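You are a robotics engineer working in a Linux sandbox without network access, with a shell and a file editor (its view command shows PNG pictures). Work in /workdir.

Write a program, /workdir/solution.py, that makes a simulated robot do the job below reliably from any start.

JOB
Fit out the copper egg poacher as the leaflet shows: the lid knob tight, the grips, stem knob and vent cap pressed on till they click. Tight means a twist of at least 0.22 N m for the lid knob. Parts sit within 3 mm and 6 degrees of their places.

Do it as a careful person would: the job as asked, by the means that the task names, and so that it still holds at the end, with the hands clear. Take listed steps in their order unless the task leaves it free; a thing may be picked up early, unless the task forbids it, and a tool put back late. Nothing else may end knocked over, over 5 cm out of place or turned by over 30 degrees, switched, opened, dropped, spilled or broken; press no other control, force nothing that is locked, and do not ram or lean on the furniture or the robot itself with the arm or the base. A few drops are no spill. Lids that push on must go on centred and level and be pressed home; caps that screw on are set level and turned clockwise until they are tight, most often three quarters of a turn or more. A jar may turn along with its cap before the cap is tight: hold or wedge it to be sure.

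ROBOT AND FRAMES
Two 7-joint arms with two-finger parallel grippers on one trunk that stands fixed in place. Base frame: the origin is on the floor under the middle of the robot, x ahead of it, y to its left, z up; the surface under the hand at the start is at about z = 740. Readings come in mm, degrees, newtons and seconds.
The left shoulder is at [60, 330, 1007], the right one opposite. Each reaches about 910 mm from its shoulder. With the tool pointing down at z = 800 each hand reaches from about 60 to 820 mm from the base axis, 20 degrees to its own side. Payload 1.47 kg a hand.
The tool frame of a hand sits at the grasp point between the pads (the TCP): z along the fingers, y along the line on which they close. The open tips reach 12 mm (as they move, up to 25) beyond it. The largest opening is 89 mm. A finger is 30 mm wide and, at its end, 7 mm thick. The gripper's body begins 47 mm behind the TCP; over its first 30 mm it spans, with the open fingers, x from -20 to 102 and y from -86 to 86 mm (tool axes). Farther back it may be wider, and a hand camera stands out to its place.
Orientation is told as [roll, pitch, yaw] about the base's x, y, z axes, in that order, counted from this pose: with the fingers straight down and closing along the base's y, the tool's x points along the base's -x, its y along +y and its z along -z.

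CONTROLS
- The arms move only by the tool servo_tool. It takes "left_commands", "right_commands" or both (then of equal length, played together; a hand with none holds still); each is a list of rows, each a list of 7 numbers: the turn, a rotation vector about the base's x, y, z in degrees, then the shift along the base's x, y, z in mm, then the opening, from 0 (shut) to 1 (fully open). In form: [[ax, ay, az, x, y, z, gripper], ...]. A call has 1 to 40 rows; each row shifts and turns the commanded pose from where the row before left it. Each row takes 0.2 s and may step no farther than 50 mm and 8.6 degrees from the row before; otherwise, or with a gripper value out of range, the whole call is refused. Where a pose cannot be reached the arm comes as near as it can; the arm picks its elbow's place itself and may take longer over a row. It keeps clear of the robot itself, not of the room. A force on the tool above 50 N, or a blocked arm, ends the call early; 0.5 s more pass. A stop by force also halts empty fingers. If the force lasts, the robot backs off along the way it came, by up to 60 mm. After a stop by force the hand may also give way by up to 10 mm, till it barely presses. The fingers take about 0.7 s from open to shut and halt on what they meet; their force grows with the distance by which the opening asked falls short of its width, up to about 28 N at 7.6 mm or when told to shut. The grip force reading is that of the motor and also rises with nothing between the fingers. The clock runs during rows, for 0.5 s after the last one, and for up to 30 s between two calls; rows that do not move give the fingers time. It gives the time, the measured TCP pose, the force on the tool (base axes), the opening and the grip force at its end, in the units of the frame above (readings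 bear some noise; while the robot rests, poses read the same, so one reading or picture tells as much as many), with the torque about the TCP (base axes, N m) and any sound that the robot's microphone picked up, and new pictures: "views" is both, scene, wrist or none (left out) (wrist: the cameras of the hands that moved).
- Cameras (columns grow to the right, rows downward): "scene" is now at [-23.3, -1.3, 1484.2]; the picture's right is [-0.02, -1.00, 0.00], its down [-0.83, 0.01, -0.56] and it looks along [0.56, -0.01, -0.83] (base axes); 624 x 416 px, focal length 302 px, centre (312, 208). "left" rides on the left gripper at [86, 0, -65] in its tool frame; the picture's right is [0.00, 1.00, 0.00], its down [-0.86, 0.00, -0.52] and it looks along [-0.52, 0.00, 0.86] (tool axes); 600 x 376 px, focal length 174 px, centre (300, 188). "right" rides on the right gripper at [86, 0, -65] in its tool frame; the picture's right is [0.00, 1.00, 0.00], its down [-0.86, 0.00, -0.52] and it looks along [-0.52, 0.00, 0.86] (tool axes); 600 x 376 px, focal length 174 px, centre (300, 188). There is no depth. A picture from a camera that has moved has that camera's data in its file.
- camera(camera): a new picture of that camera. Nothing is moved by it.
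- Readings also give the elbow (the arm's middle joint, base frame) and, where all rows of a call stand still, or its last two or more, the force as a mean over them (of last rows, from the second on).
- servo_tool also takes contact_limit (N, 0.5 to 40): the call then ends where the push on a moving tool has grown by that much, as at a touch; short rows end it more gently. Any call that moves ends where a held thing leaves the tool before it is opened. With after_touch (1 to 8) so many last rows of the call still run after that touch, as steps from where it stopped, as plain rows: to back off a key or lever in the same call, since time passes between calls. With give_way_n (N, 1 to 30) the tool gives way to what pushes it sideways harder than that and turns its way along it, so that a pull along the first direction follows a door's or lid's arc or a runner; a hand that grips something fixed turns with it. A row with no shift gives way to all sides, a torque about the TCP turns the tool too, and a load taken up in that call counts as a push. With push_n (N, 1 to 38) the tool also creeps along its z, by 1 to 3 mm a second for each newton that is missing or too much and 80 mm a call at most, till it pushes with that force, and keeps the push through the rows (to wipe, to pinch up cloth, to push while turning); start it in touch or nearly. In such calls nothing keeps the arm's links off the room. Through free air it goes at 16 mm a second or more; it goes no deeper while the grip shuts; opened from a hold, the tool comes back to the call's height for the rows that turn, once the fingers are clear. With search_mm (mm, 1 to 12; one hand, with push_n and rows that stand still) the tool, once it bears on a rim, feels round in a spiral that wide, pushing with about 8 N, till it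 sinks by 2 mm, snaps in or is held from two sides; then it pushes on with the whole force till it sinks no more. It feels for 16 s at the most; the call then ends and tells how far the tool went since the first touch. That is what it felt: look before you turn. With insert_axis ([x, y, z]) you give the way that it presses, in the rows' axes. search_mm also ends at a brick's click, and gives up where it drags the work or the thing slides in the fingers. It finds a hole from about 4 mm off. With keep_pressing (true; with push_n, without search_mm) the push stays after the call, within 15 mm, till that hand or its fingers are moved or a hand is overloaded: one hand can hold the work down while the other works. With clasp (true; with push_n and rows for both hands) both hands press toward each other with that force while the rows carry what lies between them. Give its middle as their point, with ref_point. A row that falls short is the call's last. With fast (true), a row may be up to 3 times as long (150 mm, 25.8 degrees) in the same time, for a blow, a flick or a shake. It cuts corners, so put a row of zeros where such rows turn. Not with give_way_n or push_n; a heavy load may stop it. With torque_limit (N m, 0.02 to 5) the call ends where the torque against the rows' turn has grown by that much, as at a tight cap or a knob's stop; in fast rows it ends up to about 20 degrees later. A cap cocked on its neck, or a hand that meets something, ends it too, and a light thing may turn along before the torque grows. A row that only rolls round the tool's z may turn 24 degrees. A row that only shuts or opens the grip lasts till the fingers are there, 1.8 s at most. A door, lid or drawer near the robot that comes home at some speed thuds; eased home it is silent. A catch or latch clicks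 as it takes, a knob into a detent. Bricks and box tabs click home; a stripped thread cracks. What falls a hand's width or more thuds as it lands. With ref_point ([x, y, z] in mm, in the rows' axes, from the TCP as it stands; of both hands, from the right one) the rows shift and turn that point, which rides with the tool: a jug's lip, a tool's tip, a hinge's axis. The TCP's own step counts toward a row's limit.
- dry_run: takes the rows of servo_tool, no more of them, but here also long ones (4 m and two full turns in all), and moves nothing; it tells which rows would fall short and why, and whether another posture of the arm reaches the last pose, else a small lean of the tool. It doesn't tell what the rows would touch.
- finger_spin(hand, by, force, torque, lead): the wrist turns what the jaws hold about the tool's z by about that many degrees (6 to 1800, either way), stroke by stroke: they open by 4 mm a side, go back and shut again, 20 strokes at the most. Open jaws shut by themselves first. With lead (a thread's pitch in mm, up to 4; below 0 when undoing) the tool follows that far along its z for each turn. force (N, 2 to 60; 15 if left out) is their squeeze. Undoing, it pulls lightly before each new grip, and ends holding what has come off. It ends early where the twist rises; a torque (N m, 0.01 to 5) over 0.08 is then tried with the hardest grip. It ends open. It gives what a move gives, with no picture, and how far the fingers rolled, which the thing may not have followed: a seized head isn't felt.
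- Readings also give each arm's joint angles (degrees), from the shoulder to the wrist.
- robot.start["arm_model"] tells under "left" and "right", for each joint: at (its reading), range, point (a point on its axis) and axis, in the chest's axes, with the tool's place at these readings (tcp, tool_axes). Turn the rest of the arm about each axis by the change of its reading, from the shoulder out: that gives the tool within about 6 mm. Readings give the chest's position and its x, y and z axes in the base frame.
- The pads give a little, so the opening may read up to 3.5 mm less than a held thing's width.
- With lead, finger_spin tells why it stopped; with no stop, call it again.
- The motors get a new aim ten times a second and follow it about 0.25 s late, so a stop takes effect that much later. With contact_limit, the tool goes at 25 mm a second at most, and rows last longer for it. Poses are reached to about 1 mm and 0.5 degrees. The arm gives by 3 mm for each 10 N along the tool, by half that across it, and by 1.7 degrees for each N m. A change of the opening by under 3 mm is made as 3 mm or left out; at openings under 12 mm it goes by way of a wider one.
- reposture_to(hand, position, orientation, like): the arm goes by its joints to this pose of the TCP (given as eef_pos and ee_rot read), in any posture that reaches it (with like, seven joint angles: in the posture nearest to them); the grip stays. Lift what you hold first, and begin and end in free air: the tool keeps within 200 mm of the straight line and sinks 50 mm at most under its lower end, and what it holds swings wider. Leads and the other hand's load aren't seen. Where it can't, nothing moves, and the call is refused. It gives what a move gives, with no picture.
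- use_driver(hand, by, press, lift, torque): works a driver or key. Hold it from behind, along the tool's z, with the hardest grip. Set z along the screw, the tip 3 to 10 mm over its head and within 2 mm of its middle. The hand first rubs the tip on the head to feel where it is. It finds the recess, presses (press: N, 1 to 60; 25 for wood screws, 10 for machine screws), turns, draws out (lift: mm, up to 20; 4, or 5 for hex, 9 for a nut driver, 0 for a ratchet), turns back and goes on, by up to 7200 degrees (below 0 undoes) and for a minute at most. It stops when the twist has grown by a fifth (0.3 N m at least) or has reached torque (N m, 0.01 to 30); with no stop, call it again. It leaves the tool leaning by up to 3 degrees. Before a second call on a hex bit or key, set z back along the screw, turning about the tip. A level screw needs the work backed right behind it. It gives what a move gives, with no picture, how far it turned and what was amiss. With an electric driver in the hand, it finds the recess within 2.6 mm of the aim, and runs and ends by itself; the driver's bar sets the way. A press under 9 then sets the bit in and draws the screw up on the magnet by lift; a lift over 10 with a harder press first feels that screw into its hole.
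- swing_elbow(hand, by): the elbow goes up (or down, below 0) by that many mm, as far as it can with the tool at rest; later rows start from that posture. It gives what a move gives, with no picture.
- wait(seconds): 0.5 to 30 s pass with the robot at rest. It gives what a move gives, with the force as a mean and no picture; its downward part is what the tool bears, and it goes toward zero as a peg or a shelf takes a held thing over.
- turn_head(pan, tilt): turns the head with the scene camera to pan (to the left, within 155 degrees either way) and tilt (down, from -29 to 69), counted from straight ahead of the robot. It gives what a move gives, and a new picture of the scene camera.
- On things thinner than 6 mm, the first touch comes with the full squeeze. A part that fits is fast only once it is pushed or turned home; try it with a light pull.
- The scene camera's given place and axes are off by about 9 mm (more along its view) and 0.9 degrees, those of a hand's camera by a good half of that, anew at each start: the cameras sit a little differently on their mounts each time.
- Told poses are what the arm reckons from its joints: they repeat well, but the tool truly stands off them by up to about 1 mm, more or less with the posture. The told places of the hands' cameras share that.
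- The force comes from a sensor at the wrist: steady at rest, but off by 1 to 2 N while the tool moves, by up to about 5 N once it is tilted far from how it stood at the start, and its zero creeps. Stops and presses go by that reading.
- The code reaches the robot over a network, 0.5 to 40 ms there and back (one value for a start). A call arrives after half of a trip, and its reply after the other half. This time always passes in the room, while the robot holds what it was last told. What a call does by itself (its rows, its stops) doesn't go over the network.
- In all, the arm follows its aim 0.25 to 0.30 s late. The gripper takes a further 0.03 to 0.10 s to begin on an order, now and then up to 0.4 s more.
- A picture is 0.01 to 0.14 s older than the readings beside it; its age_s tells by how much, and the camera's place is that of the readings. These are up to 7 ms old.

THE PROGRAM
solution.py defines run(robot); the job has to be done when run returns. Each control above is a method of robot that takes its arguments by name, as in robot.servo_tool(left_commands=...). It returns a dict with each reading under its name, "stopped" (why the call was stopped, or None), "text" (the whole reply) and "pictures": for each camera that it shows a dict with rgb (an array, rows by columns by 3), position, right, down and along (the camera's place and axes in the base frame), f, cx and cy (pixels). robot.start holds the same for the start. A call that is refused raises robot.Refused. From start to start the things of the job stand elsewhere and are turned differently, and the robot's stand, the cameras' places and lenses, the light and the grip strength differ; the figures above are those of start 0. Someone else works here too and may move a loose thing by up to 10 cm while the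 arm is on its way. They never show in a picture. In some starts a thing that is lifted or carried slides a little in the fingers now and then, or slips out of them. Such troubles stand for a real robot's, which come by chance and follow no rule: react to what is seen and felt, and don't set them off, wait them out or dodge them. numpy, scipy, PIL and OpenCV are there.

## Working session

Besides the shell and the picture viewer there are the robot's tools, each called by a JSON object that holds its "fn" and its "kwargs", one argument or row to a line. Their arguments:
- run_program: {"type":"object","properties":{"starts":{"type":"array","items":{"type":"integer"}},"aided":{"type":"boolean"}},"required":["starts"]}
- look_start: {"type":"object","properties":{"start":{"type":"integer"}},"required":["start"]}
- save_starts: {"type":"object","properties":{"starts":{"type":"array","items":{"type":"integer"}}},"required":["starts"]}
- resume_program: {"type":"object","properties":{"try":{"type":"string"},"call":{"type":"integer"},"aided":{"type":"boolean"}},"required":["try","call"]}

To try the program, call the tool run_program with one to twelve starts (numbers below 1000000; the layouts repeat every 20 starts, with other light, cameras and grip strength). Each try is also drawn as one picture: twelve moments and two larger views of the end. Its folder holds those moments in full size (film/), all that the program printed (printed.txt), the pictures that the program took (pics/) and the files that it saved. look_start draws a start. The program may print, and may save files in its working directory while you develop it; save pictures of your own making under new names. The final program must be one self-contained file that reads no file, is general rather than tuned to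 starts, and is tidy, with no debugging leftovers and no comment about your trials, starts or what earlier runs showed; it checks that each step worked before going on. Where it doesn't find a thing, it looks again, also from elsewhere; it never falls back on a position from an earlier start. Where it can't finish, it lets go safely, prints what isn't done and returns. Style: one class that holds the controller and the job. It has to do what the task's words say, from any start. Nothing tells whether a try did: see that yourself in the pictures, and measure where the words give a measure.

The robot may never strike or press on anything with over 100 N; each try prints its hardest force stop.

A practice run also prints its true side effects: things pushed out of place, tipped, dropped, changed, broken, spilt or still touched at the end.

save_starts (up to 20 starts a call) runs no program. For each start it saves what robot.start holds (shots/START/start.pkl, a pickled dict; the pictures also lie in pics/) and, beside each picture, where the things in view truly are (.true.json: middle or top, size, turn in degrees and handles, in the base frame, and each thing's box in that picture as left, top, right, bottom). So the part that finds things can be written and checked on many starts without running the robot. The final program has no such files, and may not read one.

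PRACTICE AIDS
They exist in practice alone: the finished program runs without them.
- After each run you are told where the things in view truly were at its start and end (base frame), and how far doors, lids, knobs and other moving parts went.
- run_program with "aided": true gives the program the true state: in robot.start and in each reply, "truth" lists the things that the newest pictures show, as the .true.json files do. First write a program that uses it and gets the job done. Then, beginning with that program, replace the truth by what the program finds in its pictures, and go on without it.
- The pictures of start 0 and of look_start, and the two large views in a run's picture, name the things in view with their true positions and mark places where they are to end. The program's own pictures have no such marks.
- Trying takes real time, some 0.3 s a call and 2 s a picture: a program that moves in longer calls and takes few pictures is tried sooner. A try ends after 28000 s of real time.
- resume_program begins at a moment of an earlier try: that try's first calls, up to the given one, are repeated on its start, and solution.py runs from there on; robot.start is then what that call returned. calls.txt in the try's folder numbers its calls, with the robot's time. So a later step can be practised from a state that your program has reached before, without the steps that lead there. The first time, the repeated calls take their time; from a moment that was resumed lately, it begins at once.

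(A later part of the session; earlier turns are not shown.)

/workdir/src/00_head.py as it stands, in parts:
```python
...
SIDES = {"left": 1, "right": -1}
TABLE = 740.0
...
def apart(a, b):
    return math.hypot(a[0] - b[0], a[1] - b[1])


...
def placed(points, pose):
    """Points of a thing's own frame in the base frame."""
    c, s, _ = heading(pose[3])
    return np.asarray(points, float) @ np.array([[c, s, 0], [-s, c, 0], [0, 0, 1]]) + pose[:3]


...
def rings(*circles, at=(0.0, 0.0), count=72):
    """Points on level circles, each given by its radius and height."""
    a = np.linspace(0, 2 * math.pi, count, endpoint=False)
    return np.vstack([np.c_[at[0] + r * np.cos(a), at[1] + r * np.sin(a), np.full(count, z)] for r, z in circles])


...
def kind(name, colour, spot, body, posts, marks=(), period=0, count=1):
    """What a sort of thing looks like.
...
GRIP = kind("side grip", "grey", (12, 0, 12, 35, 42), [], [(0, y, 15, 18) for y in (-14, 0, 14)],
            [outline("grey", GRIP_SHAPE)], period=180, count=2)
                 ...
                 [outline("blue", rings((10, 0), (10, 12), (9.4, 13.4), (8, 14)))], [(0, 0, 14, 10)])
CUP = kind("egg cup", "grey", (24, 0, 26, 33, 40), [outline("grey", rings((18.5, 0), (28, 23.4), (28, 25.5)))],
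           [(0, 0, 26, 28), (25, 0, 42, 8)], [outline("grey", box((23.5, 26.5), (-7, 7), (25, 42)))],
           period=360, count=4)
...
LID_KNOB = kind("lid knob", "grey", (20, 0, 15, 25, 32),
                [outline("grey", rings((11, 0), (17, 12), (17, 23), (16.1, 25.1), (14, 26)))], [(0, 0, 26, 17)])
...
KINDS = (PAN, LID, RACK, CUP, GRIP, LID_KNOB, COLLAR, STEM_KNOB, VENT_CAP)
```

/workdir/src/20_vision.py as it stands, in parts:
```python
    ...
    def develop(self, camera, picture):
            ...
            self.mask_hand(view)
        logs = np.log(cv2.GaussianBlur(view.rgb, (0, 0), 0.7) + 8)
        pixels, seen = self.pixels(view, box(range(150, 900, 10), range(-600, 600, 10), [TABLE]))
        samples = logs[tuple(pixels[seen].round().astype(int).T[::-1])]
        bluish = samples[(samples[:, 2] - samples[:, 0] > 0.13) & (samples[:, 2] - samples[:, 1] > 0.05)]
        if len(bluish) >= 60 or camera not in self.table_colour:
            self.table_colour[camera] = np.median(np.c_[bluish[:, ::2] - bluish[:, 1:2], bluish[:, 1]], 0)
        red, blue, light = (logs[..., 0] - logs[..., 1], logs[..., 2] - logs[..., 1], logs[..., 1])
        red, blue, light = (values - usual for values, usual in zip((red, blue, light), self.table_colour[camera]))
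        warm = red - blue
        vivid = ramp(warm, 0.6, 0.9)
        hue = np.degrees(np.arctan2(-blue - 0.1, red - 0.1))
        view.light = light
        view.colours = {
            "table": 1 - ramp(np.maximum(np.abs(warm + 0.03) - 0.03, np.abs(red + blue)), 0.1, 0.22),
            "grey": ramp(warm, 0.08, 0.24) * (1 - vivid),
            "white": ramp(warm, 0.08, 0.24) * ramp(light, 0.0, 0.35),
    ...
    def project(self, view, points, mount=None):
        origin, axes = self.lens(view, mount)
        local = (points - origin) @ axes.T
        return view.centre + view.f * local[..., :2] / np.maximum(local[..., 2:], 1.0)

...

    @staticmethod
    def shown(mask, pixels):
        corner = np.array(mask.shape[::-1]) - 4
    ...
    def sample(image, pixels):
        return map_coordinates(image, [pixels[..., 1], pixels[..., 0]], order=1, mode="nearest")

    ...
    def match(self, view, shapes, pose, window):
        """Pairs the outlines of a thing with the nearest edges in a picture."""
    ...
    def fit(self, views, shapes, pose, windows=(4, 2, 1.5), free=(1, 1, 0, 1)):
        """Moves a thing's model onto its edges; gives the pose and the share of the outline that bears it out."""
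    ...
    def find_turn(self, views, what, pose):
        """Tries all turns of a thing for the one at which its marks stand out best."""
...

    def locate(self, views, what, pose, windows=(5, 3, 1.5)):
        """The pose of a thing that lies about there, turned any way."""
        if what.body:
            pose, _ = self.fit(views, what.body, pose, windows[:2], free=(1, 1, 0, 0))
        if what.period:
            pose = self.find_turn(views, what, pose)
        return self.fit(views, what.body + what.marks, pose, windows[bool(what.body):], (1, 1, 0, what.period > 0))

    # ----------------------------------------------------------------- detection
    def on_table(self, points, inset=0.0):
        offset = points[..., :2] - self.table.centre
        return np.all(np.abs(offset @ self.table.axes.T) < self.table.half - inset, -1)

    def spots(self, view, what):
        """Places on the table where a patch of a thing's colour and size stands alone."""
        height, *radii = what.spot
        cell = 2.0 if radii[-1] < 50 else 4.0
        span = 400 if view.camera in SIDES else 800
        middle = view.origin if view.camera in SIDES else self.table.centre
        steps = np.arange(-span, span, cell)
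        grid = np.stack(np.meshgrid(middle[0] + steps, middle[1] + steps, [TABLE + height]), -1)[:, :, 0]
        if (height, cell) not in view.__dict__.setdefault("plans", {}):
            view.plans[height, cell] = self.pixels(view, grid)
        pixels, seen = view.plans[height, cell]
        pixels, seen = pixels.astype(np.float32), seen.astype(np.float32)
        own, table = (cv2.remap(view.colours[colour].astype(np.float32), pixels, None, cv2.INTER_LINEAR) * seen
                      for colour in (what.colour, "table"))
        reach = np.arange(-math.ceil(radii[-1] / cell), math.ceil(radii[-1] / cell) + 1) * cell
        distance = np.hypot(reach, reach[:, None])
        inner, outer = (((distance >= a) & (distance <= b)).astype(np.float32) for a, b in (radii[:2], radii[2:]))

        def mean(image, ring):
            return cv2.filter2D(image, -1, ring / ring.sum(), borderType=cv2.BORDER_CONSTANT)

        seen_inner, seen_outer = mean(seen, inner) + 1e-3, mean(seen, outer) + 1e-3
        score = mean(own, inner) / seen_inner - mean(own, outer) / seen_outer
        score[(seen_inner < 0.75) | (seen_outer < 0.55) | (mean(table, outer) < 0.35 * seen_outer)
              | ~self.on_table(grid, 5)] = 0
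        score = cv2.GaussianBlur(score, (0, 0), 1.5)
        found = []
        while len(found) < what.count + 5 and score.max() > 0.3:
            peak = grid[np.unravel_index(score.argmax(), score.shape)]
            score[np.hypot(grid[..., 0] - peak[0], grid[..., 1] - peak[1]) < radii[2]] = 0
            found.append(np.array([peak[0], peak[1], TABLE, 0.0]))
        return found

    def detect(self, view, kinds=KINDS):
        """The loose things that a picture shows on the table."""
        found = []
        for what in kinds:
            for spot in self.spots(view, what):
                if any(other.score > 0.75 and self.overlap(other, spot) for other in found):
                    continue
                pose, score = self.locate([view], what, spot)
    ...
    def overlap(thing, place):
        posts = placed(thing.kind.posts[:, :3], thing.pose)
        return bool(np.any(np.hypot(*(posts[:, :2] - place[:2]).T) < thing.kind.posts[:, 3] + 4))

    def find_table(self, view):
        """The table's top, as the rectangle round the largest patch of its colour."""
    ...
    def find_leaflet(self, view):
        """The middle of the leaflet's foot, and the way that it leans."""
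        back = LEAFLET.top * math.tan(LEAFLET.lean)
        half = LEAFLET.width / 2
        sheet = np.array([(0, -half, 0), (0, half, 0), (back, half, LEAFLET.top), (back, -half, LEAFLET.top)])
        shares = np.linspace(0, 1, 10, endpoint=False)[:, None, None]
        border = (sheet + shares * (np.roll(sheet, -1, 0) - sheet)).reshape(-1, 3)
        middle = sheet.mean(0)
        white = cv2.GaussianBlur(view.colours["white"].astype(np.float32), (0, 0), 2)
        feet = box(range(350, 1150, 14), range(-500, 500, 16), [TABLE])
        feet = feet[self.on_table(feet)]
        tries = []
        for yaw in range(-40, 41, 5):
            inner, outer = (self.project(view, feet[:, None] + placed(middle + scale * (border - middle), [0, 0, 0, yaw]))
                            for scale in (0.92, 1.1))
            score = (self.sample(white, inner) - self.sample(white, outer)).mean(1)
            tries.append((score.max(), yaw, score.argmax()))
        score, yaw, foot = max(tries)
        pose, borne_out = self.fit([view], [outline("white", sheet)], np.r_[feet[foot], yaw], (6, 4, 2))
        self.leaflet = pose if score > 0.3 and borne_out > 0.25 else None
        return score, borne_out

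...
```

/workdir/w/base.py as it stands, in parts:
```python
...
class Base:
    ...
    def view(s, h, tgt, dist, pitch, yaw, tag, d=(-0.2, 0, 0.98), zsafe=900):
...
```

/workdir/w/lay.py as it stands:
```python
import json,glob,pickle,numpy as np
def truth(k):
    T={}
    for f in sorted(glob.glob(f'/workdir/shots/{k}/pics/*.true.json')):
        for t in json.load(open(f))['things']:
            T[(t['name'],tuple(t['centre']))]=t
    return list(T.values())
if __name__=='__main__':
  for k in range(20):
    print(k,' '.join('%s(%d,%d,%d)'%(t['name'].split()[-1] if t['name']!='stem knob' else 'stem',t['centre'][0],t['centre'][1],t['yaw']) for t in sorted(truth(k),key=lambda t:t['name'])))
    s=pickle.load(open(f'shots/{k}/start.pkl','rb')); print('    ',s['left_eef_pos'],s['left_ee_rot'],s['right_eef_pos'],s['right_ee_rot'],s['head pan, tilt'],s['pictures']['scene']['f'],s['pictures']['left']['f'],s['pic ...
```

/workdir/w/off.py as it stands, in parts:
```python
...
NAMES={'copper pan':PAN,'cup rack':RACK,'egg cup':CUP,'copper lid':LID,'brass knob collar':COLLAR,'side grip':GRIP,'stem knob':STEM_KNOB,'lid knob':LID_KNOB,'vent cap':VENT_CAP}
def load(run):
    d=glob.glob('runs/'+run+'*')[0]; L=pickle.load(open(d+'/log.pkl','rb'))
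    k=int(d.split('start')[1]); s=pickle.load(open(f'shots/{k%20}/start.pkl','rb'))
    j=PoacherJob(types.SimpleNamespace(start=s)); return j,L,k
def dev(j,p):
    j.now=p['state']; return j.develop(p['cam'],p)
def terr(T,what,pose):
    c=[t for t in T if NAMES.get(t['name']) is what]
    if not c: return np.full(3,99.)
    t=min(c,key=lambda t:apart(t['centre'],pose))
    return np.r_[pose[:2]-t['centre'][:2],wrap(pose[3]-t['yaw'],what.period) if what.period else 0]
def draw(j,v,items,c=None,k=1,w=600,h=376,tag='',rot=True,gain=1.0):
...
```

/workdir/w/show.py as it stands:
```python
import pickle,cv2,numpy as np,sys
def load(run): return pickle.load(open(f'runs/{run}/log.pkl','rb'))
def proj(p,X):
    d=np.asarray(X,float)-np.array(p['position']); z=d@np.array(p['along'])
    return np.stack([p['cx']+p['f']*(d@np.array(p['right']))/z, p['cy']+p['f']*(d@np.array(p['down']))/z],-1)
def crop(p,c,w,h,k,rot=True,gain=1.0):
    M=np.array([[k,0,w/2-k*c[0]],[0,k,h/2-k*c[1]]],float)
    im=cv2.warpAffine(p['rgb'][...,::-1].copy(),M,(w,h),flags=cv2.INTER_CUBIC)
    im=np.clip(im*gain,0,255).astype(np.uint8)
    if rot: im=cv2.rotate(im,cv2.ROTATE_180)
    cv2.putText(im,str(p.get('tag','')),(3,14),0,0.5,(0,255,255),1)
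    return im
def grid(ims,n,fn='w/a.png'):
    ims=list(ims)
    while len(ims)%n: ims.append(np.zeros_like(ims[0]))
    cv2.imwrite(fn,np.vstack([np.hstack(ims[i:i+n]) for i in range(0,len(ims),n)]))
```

View /workdir/w/a.png

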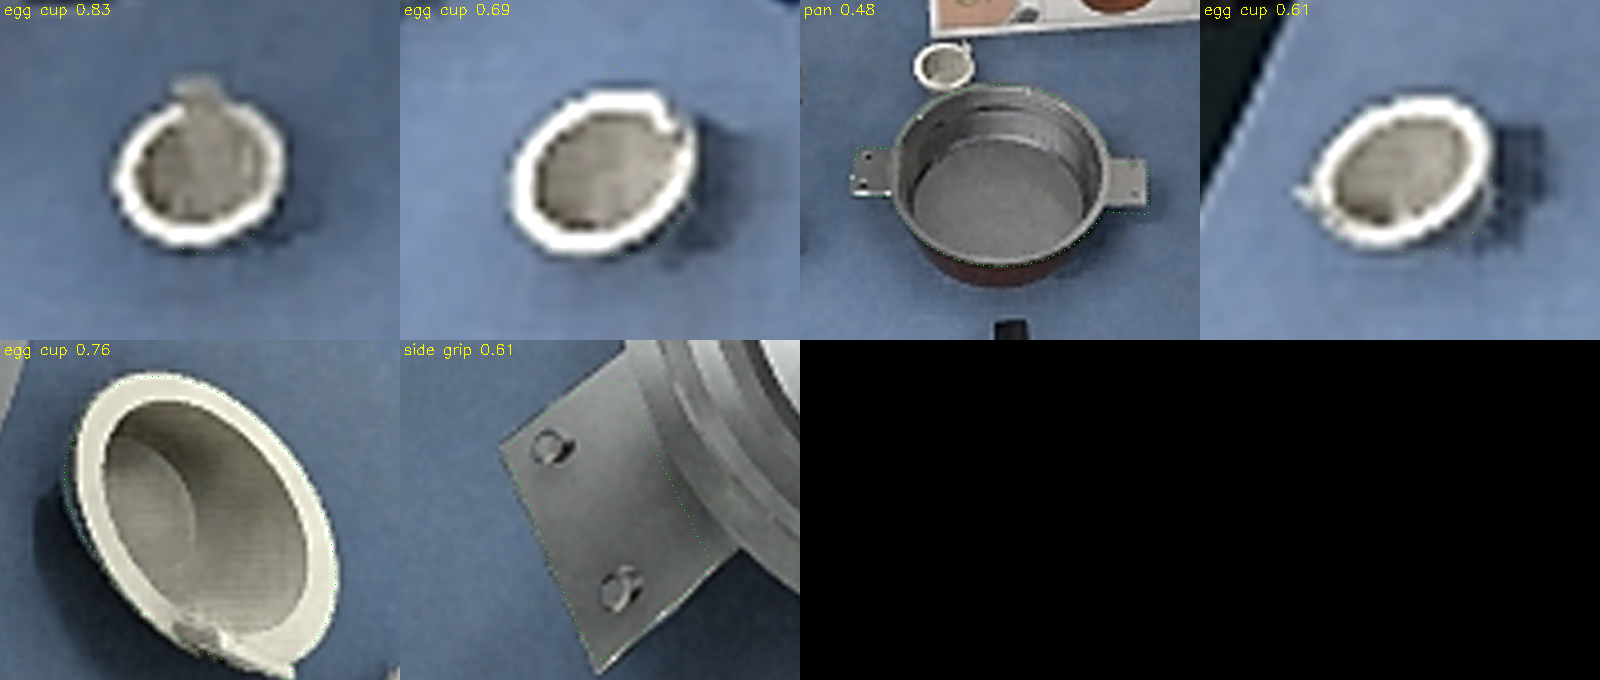

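```bash
cd /workdir; python - <<'E'
s=open('src/20_vision.py').read()
a=s.index("    def spots(self"); b=s.index("    @staticmethod\n    def overlap")
s=s[:a]+'''    def spots(self, view, what):
        """Places on the table where a patch of a thing's colour and size stands alone."""
        height, *radii = what.spot
        cell = radii[-1] / 7
        reach = np.abs(self.table.axes.T) @ self.table.half + radii[-1]
        low, high = self.table.centre - reach, self.table.centre + reach
        if view.camera in SIDES:
            span = 1.3 * (view.origin[2] - TABLE) + 60
            low, high = np.maximum(low, view.origin[:2] - span), np.minimum(high, view.origin[:2] + span)
        columns, rows = (np.arange(a, max(b, a + 20 * cell), cell) for a, b in zip(low, high))
        origin, axes = self.lens(view)
        lens = np.array([[view.f, 0, view.centre[0]], [0, view.f, view.centre[1]], [0, 0, 1]])
        plane = np.c_[[cell, 0, 0], [0, cell, 0], np.r_[low, TABLE + height] - origin]
        plan = cv2.warpPerspective(view.colours[what.colour] * view.open, lens @ axes @ plane, (len(columns), len(rows)),
                                   flags=cv2.INTER_LINEAR | cv2.WARP_INVERSE_MAP)
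        distance = cell * np.hypot(*np.mgrid[-7:8, -7:8])
        inner, outer = ((distance >= a) & (distance <= b) for a, b in (radii[:2], radii[2:]))
        score = cv2.GaussianBlur(cv2.filter2D(plan, -1, inner / inner.sum() - outer / outer.sum()), (0, 0), 0.7)
        peaks = np.argwhere((score > 0.3) & (score == cv2.dilate(score, np.ones((7, 7), np.uint8))))
        found = []
        for row, column in sorted(peaks.tolist(), key=lambda peak: -score[peak[0], peak[1]]):
            place = np.array([columns[column], rows[row], TABLE, 0.0])
            pixels, seen = self.pixels(view, placed(rings((radii[2], height), (radii[3], height), count=24), place))
            if (self.on_table(place, 5) and seen.mean() > 0.55 and (place[:3] - origin) @ axes[2] > 0
                    and self.sample(view.colours["table"], pixels[seen]).mean() > 0.35):
                found.append(place)
        return found[:what.count + 5]

    def detect(self, view, kinds=KINDS):
        """The loose things that a picture shows on the table."""
        found = []
        for what in kinds:
            for spot in self.spots(view, what):
                if any(other.score > 0.75 and self.overlap(other, spot) for other in found):
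                    continue
                inside = self.project(view, placed(rings((what.spot[2] * 0.8, what.spot[0]), count=24), spot))
                darker, lighter = np.percentile(self.sample(view.light, inside), [25, 75])
                if what in (GRIP, LID_KNOB) and darker > -0.35 or what is CUP and lighter < -0.5:
                    continue
                pose, score = self.locate([view], what, spot, lift=True)
                if score > 0.45 and apart(pose, spot) < what.spot[2] + 8 and abs(pose[2] - TABLE) < 30:
                    found.append(Record(kind=what, pose=pose, score=score, view=view))
        found.sort(key=lambda thing: -thing.score - thing.kind.spot[2] / 400)
        kept = []
        for thing in found:
            if not any(self.overlap(other, thing.pose) or self.overlap(thing, other.pose) for other in kept):
                kept.append(thing)
        return kept

'''+s[b:]
s=s.replace('''    def locate(self, views, what, pose, windows=(5, 3, 1.5)):
        """The pose of a thing that lies about there, turned any way."""
        if what.body:
            pose, _ = self.fit(views, what.body, pose, windows[:2], free=(1, 1, 0, 0))
        if what.period:
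            pose = self.find_turn(views, what, pose)
        return self.fit(views, what.body + what.marks, pose, windows[bool(what.body):], (1, 1, 0, what.period > 0))
''','''    def locate(self, views, what, pose, lift=False):
        """The pose of a thing that lies about there, turned any way."""
        windows = (9, 4, 2, 1.5) if what.spot[2] > 50 else (5, 3, 2, 1.5)
        if what.body:
            pose, _ = self.fit(views, what.body, pose, windows[:2], free=(1, 1, lift, 0))
            windows = windows[1:]
        if what.period:
            pose = self.find_turn(views, what, pose)
        return self.fit(views, what.body + what.marks, pose, windows, (1, 1, lift, what.period > 0))
''')
s=s.replace('''        red, blue, light = (values - usual for values, usual in zip((red, blue, light), self.table_colour[camera]))''','''        red, blue, light = (values - float(usual) for values, usual in zip((red, blue, light), self.table_colour[camera]))''')
s=s.replace('view.colours["white"].astype(np.float32)','view.colours["white"]')
open('src/20_vision.py','w').write(s)
s=open('src/00_head.py').read()
s=s.replace("rings((18.5, 0), (28, 23.4), (28, 25.5))","rings((28, 23.4), (28, 25.5))")
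open('src/00_head.py','w').write(s)
E
cat > w/t.py <<'E'
exec(open('w/off.py').read())
cv2.setNumThreads(1)
for r in sorted(glob.glob('runs/01[68]_*'))[int(sys.argv[1])::2]:
    j,L,k=load(r[5:]); T=truth(k%20); t0=time.time()
    v=dev(j,L[0]); j.find_table(v); out=[]; S={}; bad=[]
    for p in L:
        v=dev(j,p)
        for d in j.detect(v):
            e=terr(T,d.kind,d.pose)
            if np.hypot(*e[:2])>(50 if p['cam']=='scene' else 25): bad.append((p['tag'],d.kind.name,round(d.score,2),d.pose[:2].round().tolist()))
            else:
                S.setdefault(d.kind.name,[]).append(round(100*d.score))
                if abs(e[2])>8 and p['cam']!='scene': bad.append((p['tag'],d.kind.name,'yaw',round(e[2])))
    print(k,round((time.time()-t0)/len(L),1),{n:(len(s),int(np.median(s)),max(s)) for n,s in S.items()}); print('     ',bad)
E
(python w/t.py 0 > /tmp/a0 & python w/t.py 1 > /tmp/a1; wait); cat /tmp/a0 /tmp/a1 | sed "s/np.float64//g; s/'//g"
```

```text
0 2.1 {rack: (4, 91, 98), collar: (7, 96, 100), egg cup: (26, 83, 97), lid: (6, 73, 85), stem knob: (3, 77, 100), side grip: (6, 62, 93), vent cap: (9, 94, 100), lid knob: (5, 57, 89), pan: (7, 72, 82)}
      [(left-half-135, egg cup, yaw, -176), (left-half-135, egg cup, yaw, -148), (left-half-45, egg cup, yaw, 96), (left-half-45, egg cup, yaw, -97), (left-half-45, egg cup, yaw, 33), (left-half45, egg cup, yaw, -65), (left-half45, egg cup, yaw, 78), (left-half135, egg cup, yaw, -145), (left-half135, egg cup, yaw, 28), (left-pan0, egg cup, yaw, -119), (left-pan0, side grip, (0.55), [380.0, 165.0]), (left-pan-120, lid, yaw, 101), (left-pan-120, egg cup, yaw, -9), (left-pan-120, egg cup, (0.5), [611.0, -192.0]), (right-half-135, lid, yaw, 99), (right-half-135, side grip, (0.5), [545.0, -630.0]), (right-half135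, lid, yaw, 101), (right-pan0, lid, yaw, 101), (right-pan-120, lid, yaw, 97), (right-pan-120, egg cup, yaw, 12), (right-pan-120, egg cup, yaw, 160)]
101 1.9 {rack: (6, 95, 100), lid: (9, 85, 99), stem knob: (5, 90, 100), egg cup: (26, 89, 98), collar: (6, 88, 97), vent cap: (9, 100, 100), pan: (9, 79, 86), side grip: (14, 58, 85), lid knob: (3, 66, 76)}
      [(left-half-135, egg cup, yaw, 41), (left-half-135, egg cup, yaw, -53), (left-half-135, egg cup, yaw, -40), (left-half-45, egg cup, yaw, 54), (left-half-45, egg cup, yaw, 123), (left-half-45, egg cup, yaw, 70), (left-half-45, egg cup, yaw, -144), (left-half45, egg cup, yaw, 80), (left-half45, egg cup, yaw, -92), (left-half45, egg cup, yaw, -49), (left-half135, egg cup, yaw, -57), (left-half135, egg cup, yaw, -87), (left-pan120, lid, yaw, 92), (left-pan0, egg cup, yaw, -73), (left-pan-120, lid, yaw, 96), (right-half-135, lid, yaw, 96), (right-half-45, lid, yaw, 94), (right-half45, lid, yaw, 95), (right-half135, lid, yaw, 95), (right-pan120, egg cup, (0.5), [617.0, 276.0]), (right-pan0, lid, yaw, 96), (right-pan0, egg cup, yaw, -105), (right-pan-120, lid, yaw, 97)]
103 2.0 {rack: (3, 86, 93), egg cup: (24, 80, 100), collar: (8, 86, 100), stem knob: (8, 94, 100), lid: (9, 84, 96), vent cap: (6, 100, 100), side grip: (7, 67, 89), pan: (8, 77, 85), lid knob: (2, 73, 86)}
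      [(left-half-135, egg cup, yaw, -22), (left-half-135, egg cup, yaw, 178), (left-half-45, egg cup, yaw, 83), (left-half-45, egg cup, yaw, 127), (left-half-45, egg cup, yaw, -119), (left-half45, egg cup, yaw, 99), (left-half45, egg cup, yaw, 173), (left-half135, egg cup, yaw, 151), (left-pan120, lid, yaw, -49), (left-pan-120, lid, yaw, -51), (right-half-135, lid, yaw, -49), (right-half-45, lid, yaw, -51), (right-half45, lid, yaw, -50), (right-half135, lid, yaw, -51), (right-pan120, egg cup, yaw, 15), (right-pan0, lid, yaw, -50), (right-pan-120, lid, yaw, -50)]
106 1.9 {lid: (8, 88, 100), egg cup: (29, 80, 98), collar: (7, 95, 100), vent cap: (4, 100, 100), pan: (9, 80, 86), stem knob: (3, 77, 88), side grip: (9, 65, 85), lid knob: (4, 55, 76)}
      [(scene, egg cup, (0.51), [577.0, 331.0]), (scene, egg cup, (0.5), [702.0, 334.0]), (scene, egg cup, (0.47), [646.0, 271.0]), (left-half-135, egg cup, yaw, 95), (left-half-135, egg cup, yaw, -156), (left-half-135, egg cup, yaw, 92), (left-half-45, egg cup, yaw, 142), (left-half-45, egg cup, yaw, 105), (left-half45, egg cup, yaw, -164), (left-half45, egg cup, yaw, 146), (left-half135, egg cup, yaw, 111), (left-half135, egg cup, yaw, 145), (left-half135, egg cup, yaw, -70), (left-half135, egg cup, yaw, -153), (left-pan-120, egg cup, yaw, 98), (right-half-135, lid, yaw, 8), (right-half-135, egg cup, (0.64), [661.0, -247.0]), (right-half-45, lid, yaw, 9), (right-half45, lid, yaw, 10), (right-half135, lid, yaw, 9), (right-half135, egg cup, (0.5), [655.0, -100.0]), (right-pan120, egg cup, yaw, -12), (right-pan120, egg cup, yaw, -105), (right-pan0, lid, yaw, 10), (right-pan0, egg cup, yaw, -94), (right-pan-120, lid, yaw, 9), (right-pan-120, egg cup, yaw, 100)]
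108 1.5 {collar: (8, 72, 100), egg cup: (24, 88, 98), vent cap: (11, 100, 100), pan: (10, 79, 84), lid: (7, 95, 100), side grip: (9, 59, 88), lid knob: (5, 63, 71), stem knob: (6, 87, 100), rack: (2, 98, 99)}
      [(scene, egg cup, (0.61), [859.0, -404.0]), (scene, egg cup, (0.52), [426.0, 202.0]), (left-half-135, egg cup, yaw, 158), (left-half-135, egg cup, yaw, 66), (left-half-135, egg cup, yaw, 86), (left-half-135, egg cup, yaw, -78), (left-half-45, egg cup, yaw, -111), (left-half-45, egg cup, yaw, -69), (left-half-45, egg cup, yaw, 79), (left-half-45, egg cup, yaw, 109), (left-half45, egg cup, yaw, 96), (left-half45, egg cup, yaw, -20), (left-half45, egg cup, yaw, -71), (left-half135, egg cup, yaw, 110), (left-half135, egg cup, yaw, 82), (left-half135, egg cup, yaw, -72), (left-pan-120, lid, yaw, -74), (left-pan-120, egg cup, yaw, 170), (right-half-135, lid, yaw, -73), (right-half-45, lid, yaw, -73), (right-half45, lid, yaw, -75), (right-half135, lid, yaw, -74), (right-pan120, egg cup, yaw, 147), (right-pan0, lid, yaw, -71)]
111 1.8 {rack: (6, 95, 100), egg cup: (30, 79, 100), collar: (9, 86, 100), side grip: (4, 83, 100), vent cap: (7, 100, 100), pan: (8, 79, 92), lid: (7, 83, 98), lid knob: (2, 65, 81), stem knob: (3, 58, 70)}
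      [(left-half-135, egg cup, yaw, 69), (left-half-135, egg cup, yaw, 166), (left-half-135, egg cup, (0.46), [606.0, 203.0]), (left-half-45, egg cup, yaw, -155), (left-half-45, egg cup, yaw, -162), (left-half45, egg cup, yaw, -90), (left-half45, egg cup, yaw, 95), (left-half135, egg cup, yaw, -165), (left-half135, egg cup, yaw, -70), (left-half135, egg cup, yaw, -77), (left-pan120, pan, yaw, -9), (left-pan-120, lid, yaw, -126), (left-pan-120, rack, yaw, 18), (right-half-135, lid, yaw, -74), (right-half-45, lid, yaw, -74), (right-half45, lid, yaw, -76), (right-half135, lid, yaw, -75), (right-pan120, egg cup, yaw, -14), (right-pan0, lid, yaw, -76), (right-pan0, egg cup, yaw, -114), (right-pan0, egg cup, yaw, -118), (right-pan-120, egg cup, yaw, -116)]
9 2.0 {egg cup: (28, 82, 100), collar: (7, 94, 100), vent cap: (4, 100, 100), stem knob: (6, 81, 97), lid: (7, 74, 97), rack: (5, 100, 100), pan: (5, 79, 92), side grip: (2, 47, 48)}
      [(scene, egg cup, (0.65), [768.0, 320.0]), (scene, egg cup, (0.55), [725.0, 253.0]), (left-half-135, egg cup, yaw, 48), (left-half-135, egg cup, yaw, 31), (left-half-45, egg cup, yaw, 13), (left-half-45, egg cup, yaw, 43), (left-half-45, egg cup, yaw, -152), (left-half45, egg cup, yaw, -107), (left-half45, egg cup, yaw, 71), (left-half45, egg cup, yaw, -64), (left-half135, egg cup, yaw, -42), (left-half135, egg cup, yaw, -102), (left-half135, egg cup, yaw, 171), (left-half135, egg cup, (0.62), [622.0, 59.0]), (left-pan120, egg cup, yaw, -112), (left-pan120, lid, yaw, -66), (right-half-135, lid, yaw, -69), (right-half-135, side grip, (0.5), [920.0, -524.0]), (right-half-45, lid, yaw, -70), (right-half45, lid, yaw, -70), (right-half135, lid, yaw, -69), (right-half135, egg cup, yaw, 122), (right-pan0, lid, yaw, -69)]
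102 1.8 {rack: (6, 99, 100), egg cup: (25, 80, 100), collar: (8, 95, 100), stem knob: (2, 79, 100), vent cap: (6, 100, 100), side grip: (11, 58, 90), pan: (10, 69, 82), lid knob: (2, 53, 58), lid: (5, 72, 94)}
      [(left-half-135, egg cup, yaw, 142), (left-half-135, egg cup, yaw, 9), (left-half-45, egg cup, yaw, -92), (left-half-45, egg cup, yaw, 133), (left-half45, egg cup, yaw, -79), (left-half45, egg cup, yaw, -145), (left-half45, egg cup, yaw, -14), (left-half45, egg cup, (0.63), [357.0, 103.0]), (left-half45, egg cup, (0.46), [579.0, 132.0]), (left-half135, egg cup, yaw, 165), (left-half135, egg cup, yaw, -26), (left-pan120, lid, yaw, 89), (left-pan0, side grip, (0.68), [250.0, 362.0]), (left-pan-120, egg cup, yaw, 14), (right-half-135, lid, yaw, 91), (right-half-135, egg cup, (0.49), [480.0, 354.0]), (right-half-45, lid, yaw, 92), (right-half-45, side grip, (0.49), [283.0, -480.0]), (right-half-45, side grip, (0.46), [681.0, -477.0]), (right-half45, lid knob, (0.51), [336.0, -39.0]), (right-half135, lid, yaw, 91), (right-half135, egg cup, (0.55), [353.0, 181.0]), (right-pan120, egg cup, yaw, 74), (right-pan0, egg cup, yaw, -79), (right-pan-120, lid, yaw, 92)]
105 2.0 {lid: (8, 85, 100), egg cup: (25, 74, 100), rack: (6, 99, 100), collar: (8, 81, 100), vent cap: (8, 100, 100), pan: (10, 79, 85), stem knob: (3, 62, 89), side grip: (13, 68, 85), lid knob: (4, 55, 66)}
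      [(scene, lid knob, (0.68), [589.0, -76.0]), (left-half-45, egg cup, yaw, 86), (left-half45, egg cup, yaw, -62), (left-pan0, egg cup, yaw, 130), (left-pan-120, egg cup, yaw, 136), (right-half-45, egg cup, yaw, -47), (right-half45, egg cup, yaw, -115), (right-half135, egg cup, yaw, 34), (right-pan120, egg cup, yaw, 96), (right-pan120, egg cup, (0.5), [456.0, 148.0]), (right-pan0, egg cup, yaw, -87), (right-pan0, egg cup, yaw, -30), (right-pan-120, egg cup, yaw, -37)]
107 1.8 {rack: (2, 89, 99), pan: (9, 83, 88), stem knob: (7, 97, 100), vent cap: (7, 100, 100), egg cup: (23, 67, 92), side grip: (11, 77, 94), lid: (7, 90, 98), collar: (5, 94, 100), lid knob: (5, 71, 81)}
      [(scene, egg cup, (0.5), [732.0, -282.0]), (left-half-135, egg cup, yaw, -17), (left-half-135, egg cup, yaw, -88), (left-half-135, egg cup, (0.56), [764.0, 246.0]), (left-half-135, egg cup, (0.52), [708.0, 251.0]), (left-half-45, egg cup, yaw, 90), (left-half-45, egg cup, yaw, 55), (left-half45, egg cup, yaw, -56), (left-half135, egg cup, yaw, -165), (left-half135, egg cup, yaw, -89), (left-half135, egg cup, yaw, 180), (left-pan0, side grip, (0.67), [373.0, 180.0]), (left-pan-120, lid, yaw, -90), (right-half-135, lid, yaw, -90), (right-half-45, lid, yaw, -90), (right-half45, lid, yaw, -90), (right-half45, egg cup, (0.57), [515.0, -159.0]), (right-half135, lid, yaw, -92), (right-pan0, lid, yaw, -90), (right-pan0, egg cup, yaw, -94), (right-pan0, side grip, (0.47), [262.0, 61.0])]
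110 1.6 {lid knob: (6, 58, 100), side grip: (9, 95, 100), stem knob: (11, 94, 100), vent cap: (5, 100, 100), collar: (6, 89, 100), egg cup: (29, 69, 100), lid: (6, 75, 95), pan: (9, 73, 85), rack: (1, 84, 84)}
      [(scene, egg cup, (0.5), [493.0, 453.0]), (scene, egg cup, (0.45), [470.0, 342.0]), (left-half-135, egg cup, (0.45), [505.0, 508.0]), (left-half-45, egg cup, yaw, -66), (left-half135, egg cup, yaw, -77), (left-pan0, egg cup, yaw, -81), (left-pan-120, lid, yaw, 9), (left-pan-120, egg cup, yaw, 37), (right-half-135, lid, yaw, 43), (right-half-45, lid, yaw, 45), (right-half-45, side grip, (0.53), [269.0, -577.0]), (right-half135, lid, yaw, 44), (right-half135, egg cup, (0.52), [645.0, -11.0]), (right-pan120, egg cup, yaw, -46), (right-pan120, egg cup, yaw, -143), (right-pan0, lid, yaw, -26), (right-pan-120, egg cup, yaw, 39), (right-pan-120, egg cup, yaw, -117)]
112 1.4 {rack: (3, 94, 95), egg cup: (26, 72, 100), lid: (8, 85, 100), vent cap: (9, 95, 100), stem knob: (4, 68, 94), collar: (5, 89, 94), pan: (9, 79, 82), side grip: (9, 70, 89), lid knob: (2, 50, 51)}
      [(scene, egg cup, (0.48), [716.0, -293.0]), (left-half-135, egg cup, yaw, 67), (left-half-135, egg cup, yaw, -134), (left-half-45, egg cup, yaw, -85), (left-half-45, egg cup, yaw, -177), (left-half45, egg cup, yaw, -17), (left-half45, egg cup, yaw, -64), (left-half135, egg cup, yaw, 116), (left-pan-120, lid, yaw, 80), (left-pan-120, egg cup, yaw, 56), (right-half-135, lid, yaw, 77), (right-half-135, egg cup, yaw, -117), (right-half-45, lid, yaw, 79), (right-half45, lid, yaw, 76), (right-half135, lid, yaw, 77), (right-pan120, egg cup, yaw, -9), (right-pan0, lid, yaw, 80), (right-pan0, egg cup, yaw, -128), (right-pan-120, lid, yaw, 76)]
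```

```bash
cd /workdir; cat > w/t.py <<'E'
exec(open('w/off.py').read())
ims=[]
for r in ('016_start9','018_start112','018_start102'):
    j,L,k=load(r); T=truth(k%20); v=dev(j,L[0]); j.find_table(v); n=0
    for p in L[1:]:
        v=dev(j,p)
        for t in T:
            what=NAMES.get(t['name'])
            if what in (GRIP,LID_KNOB) and apart(t['centre'],v.origin)<190 and j.pixels(v,np.array([t['centre']]))[1][0] and n<6:
                pose,sc=j.locate([v],what,np.array([*t['centre'][:2],TABLE,0]),True); n+=1
                a=draw(j,v,[(what.body+what.marks,pose)],pose+[0,0,10,0],6,260,220,'%s %.2f'%(what.name,sc),gain=1.5)
                g=Record(**v.__dict__); g.rgb=np.dstack([v.colours['grey']]*3)*255
                m=j.match(v,what.body+what.marks,pose,2); c=j.project(v,pose[:3]+[0,0,10])
                b=draw(j,g,[],pose+[0,0,10,0],6,260,220,rot=False)
                for q in (m.edges-c)*6+[130,110]: cv2.circle(b,tuple(int(x) for x in q),1,(0,0,255),-1)
                ims.append(np.vstack([a,cv2.rotate(b,cv2.ROTATE_180)]))
grid(ims,6)
E
python w/t.py
```

```text
(no output)
```

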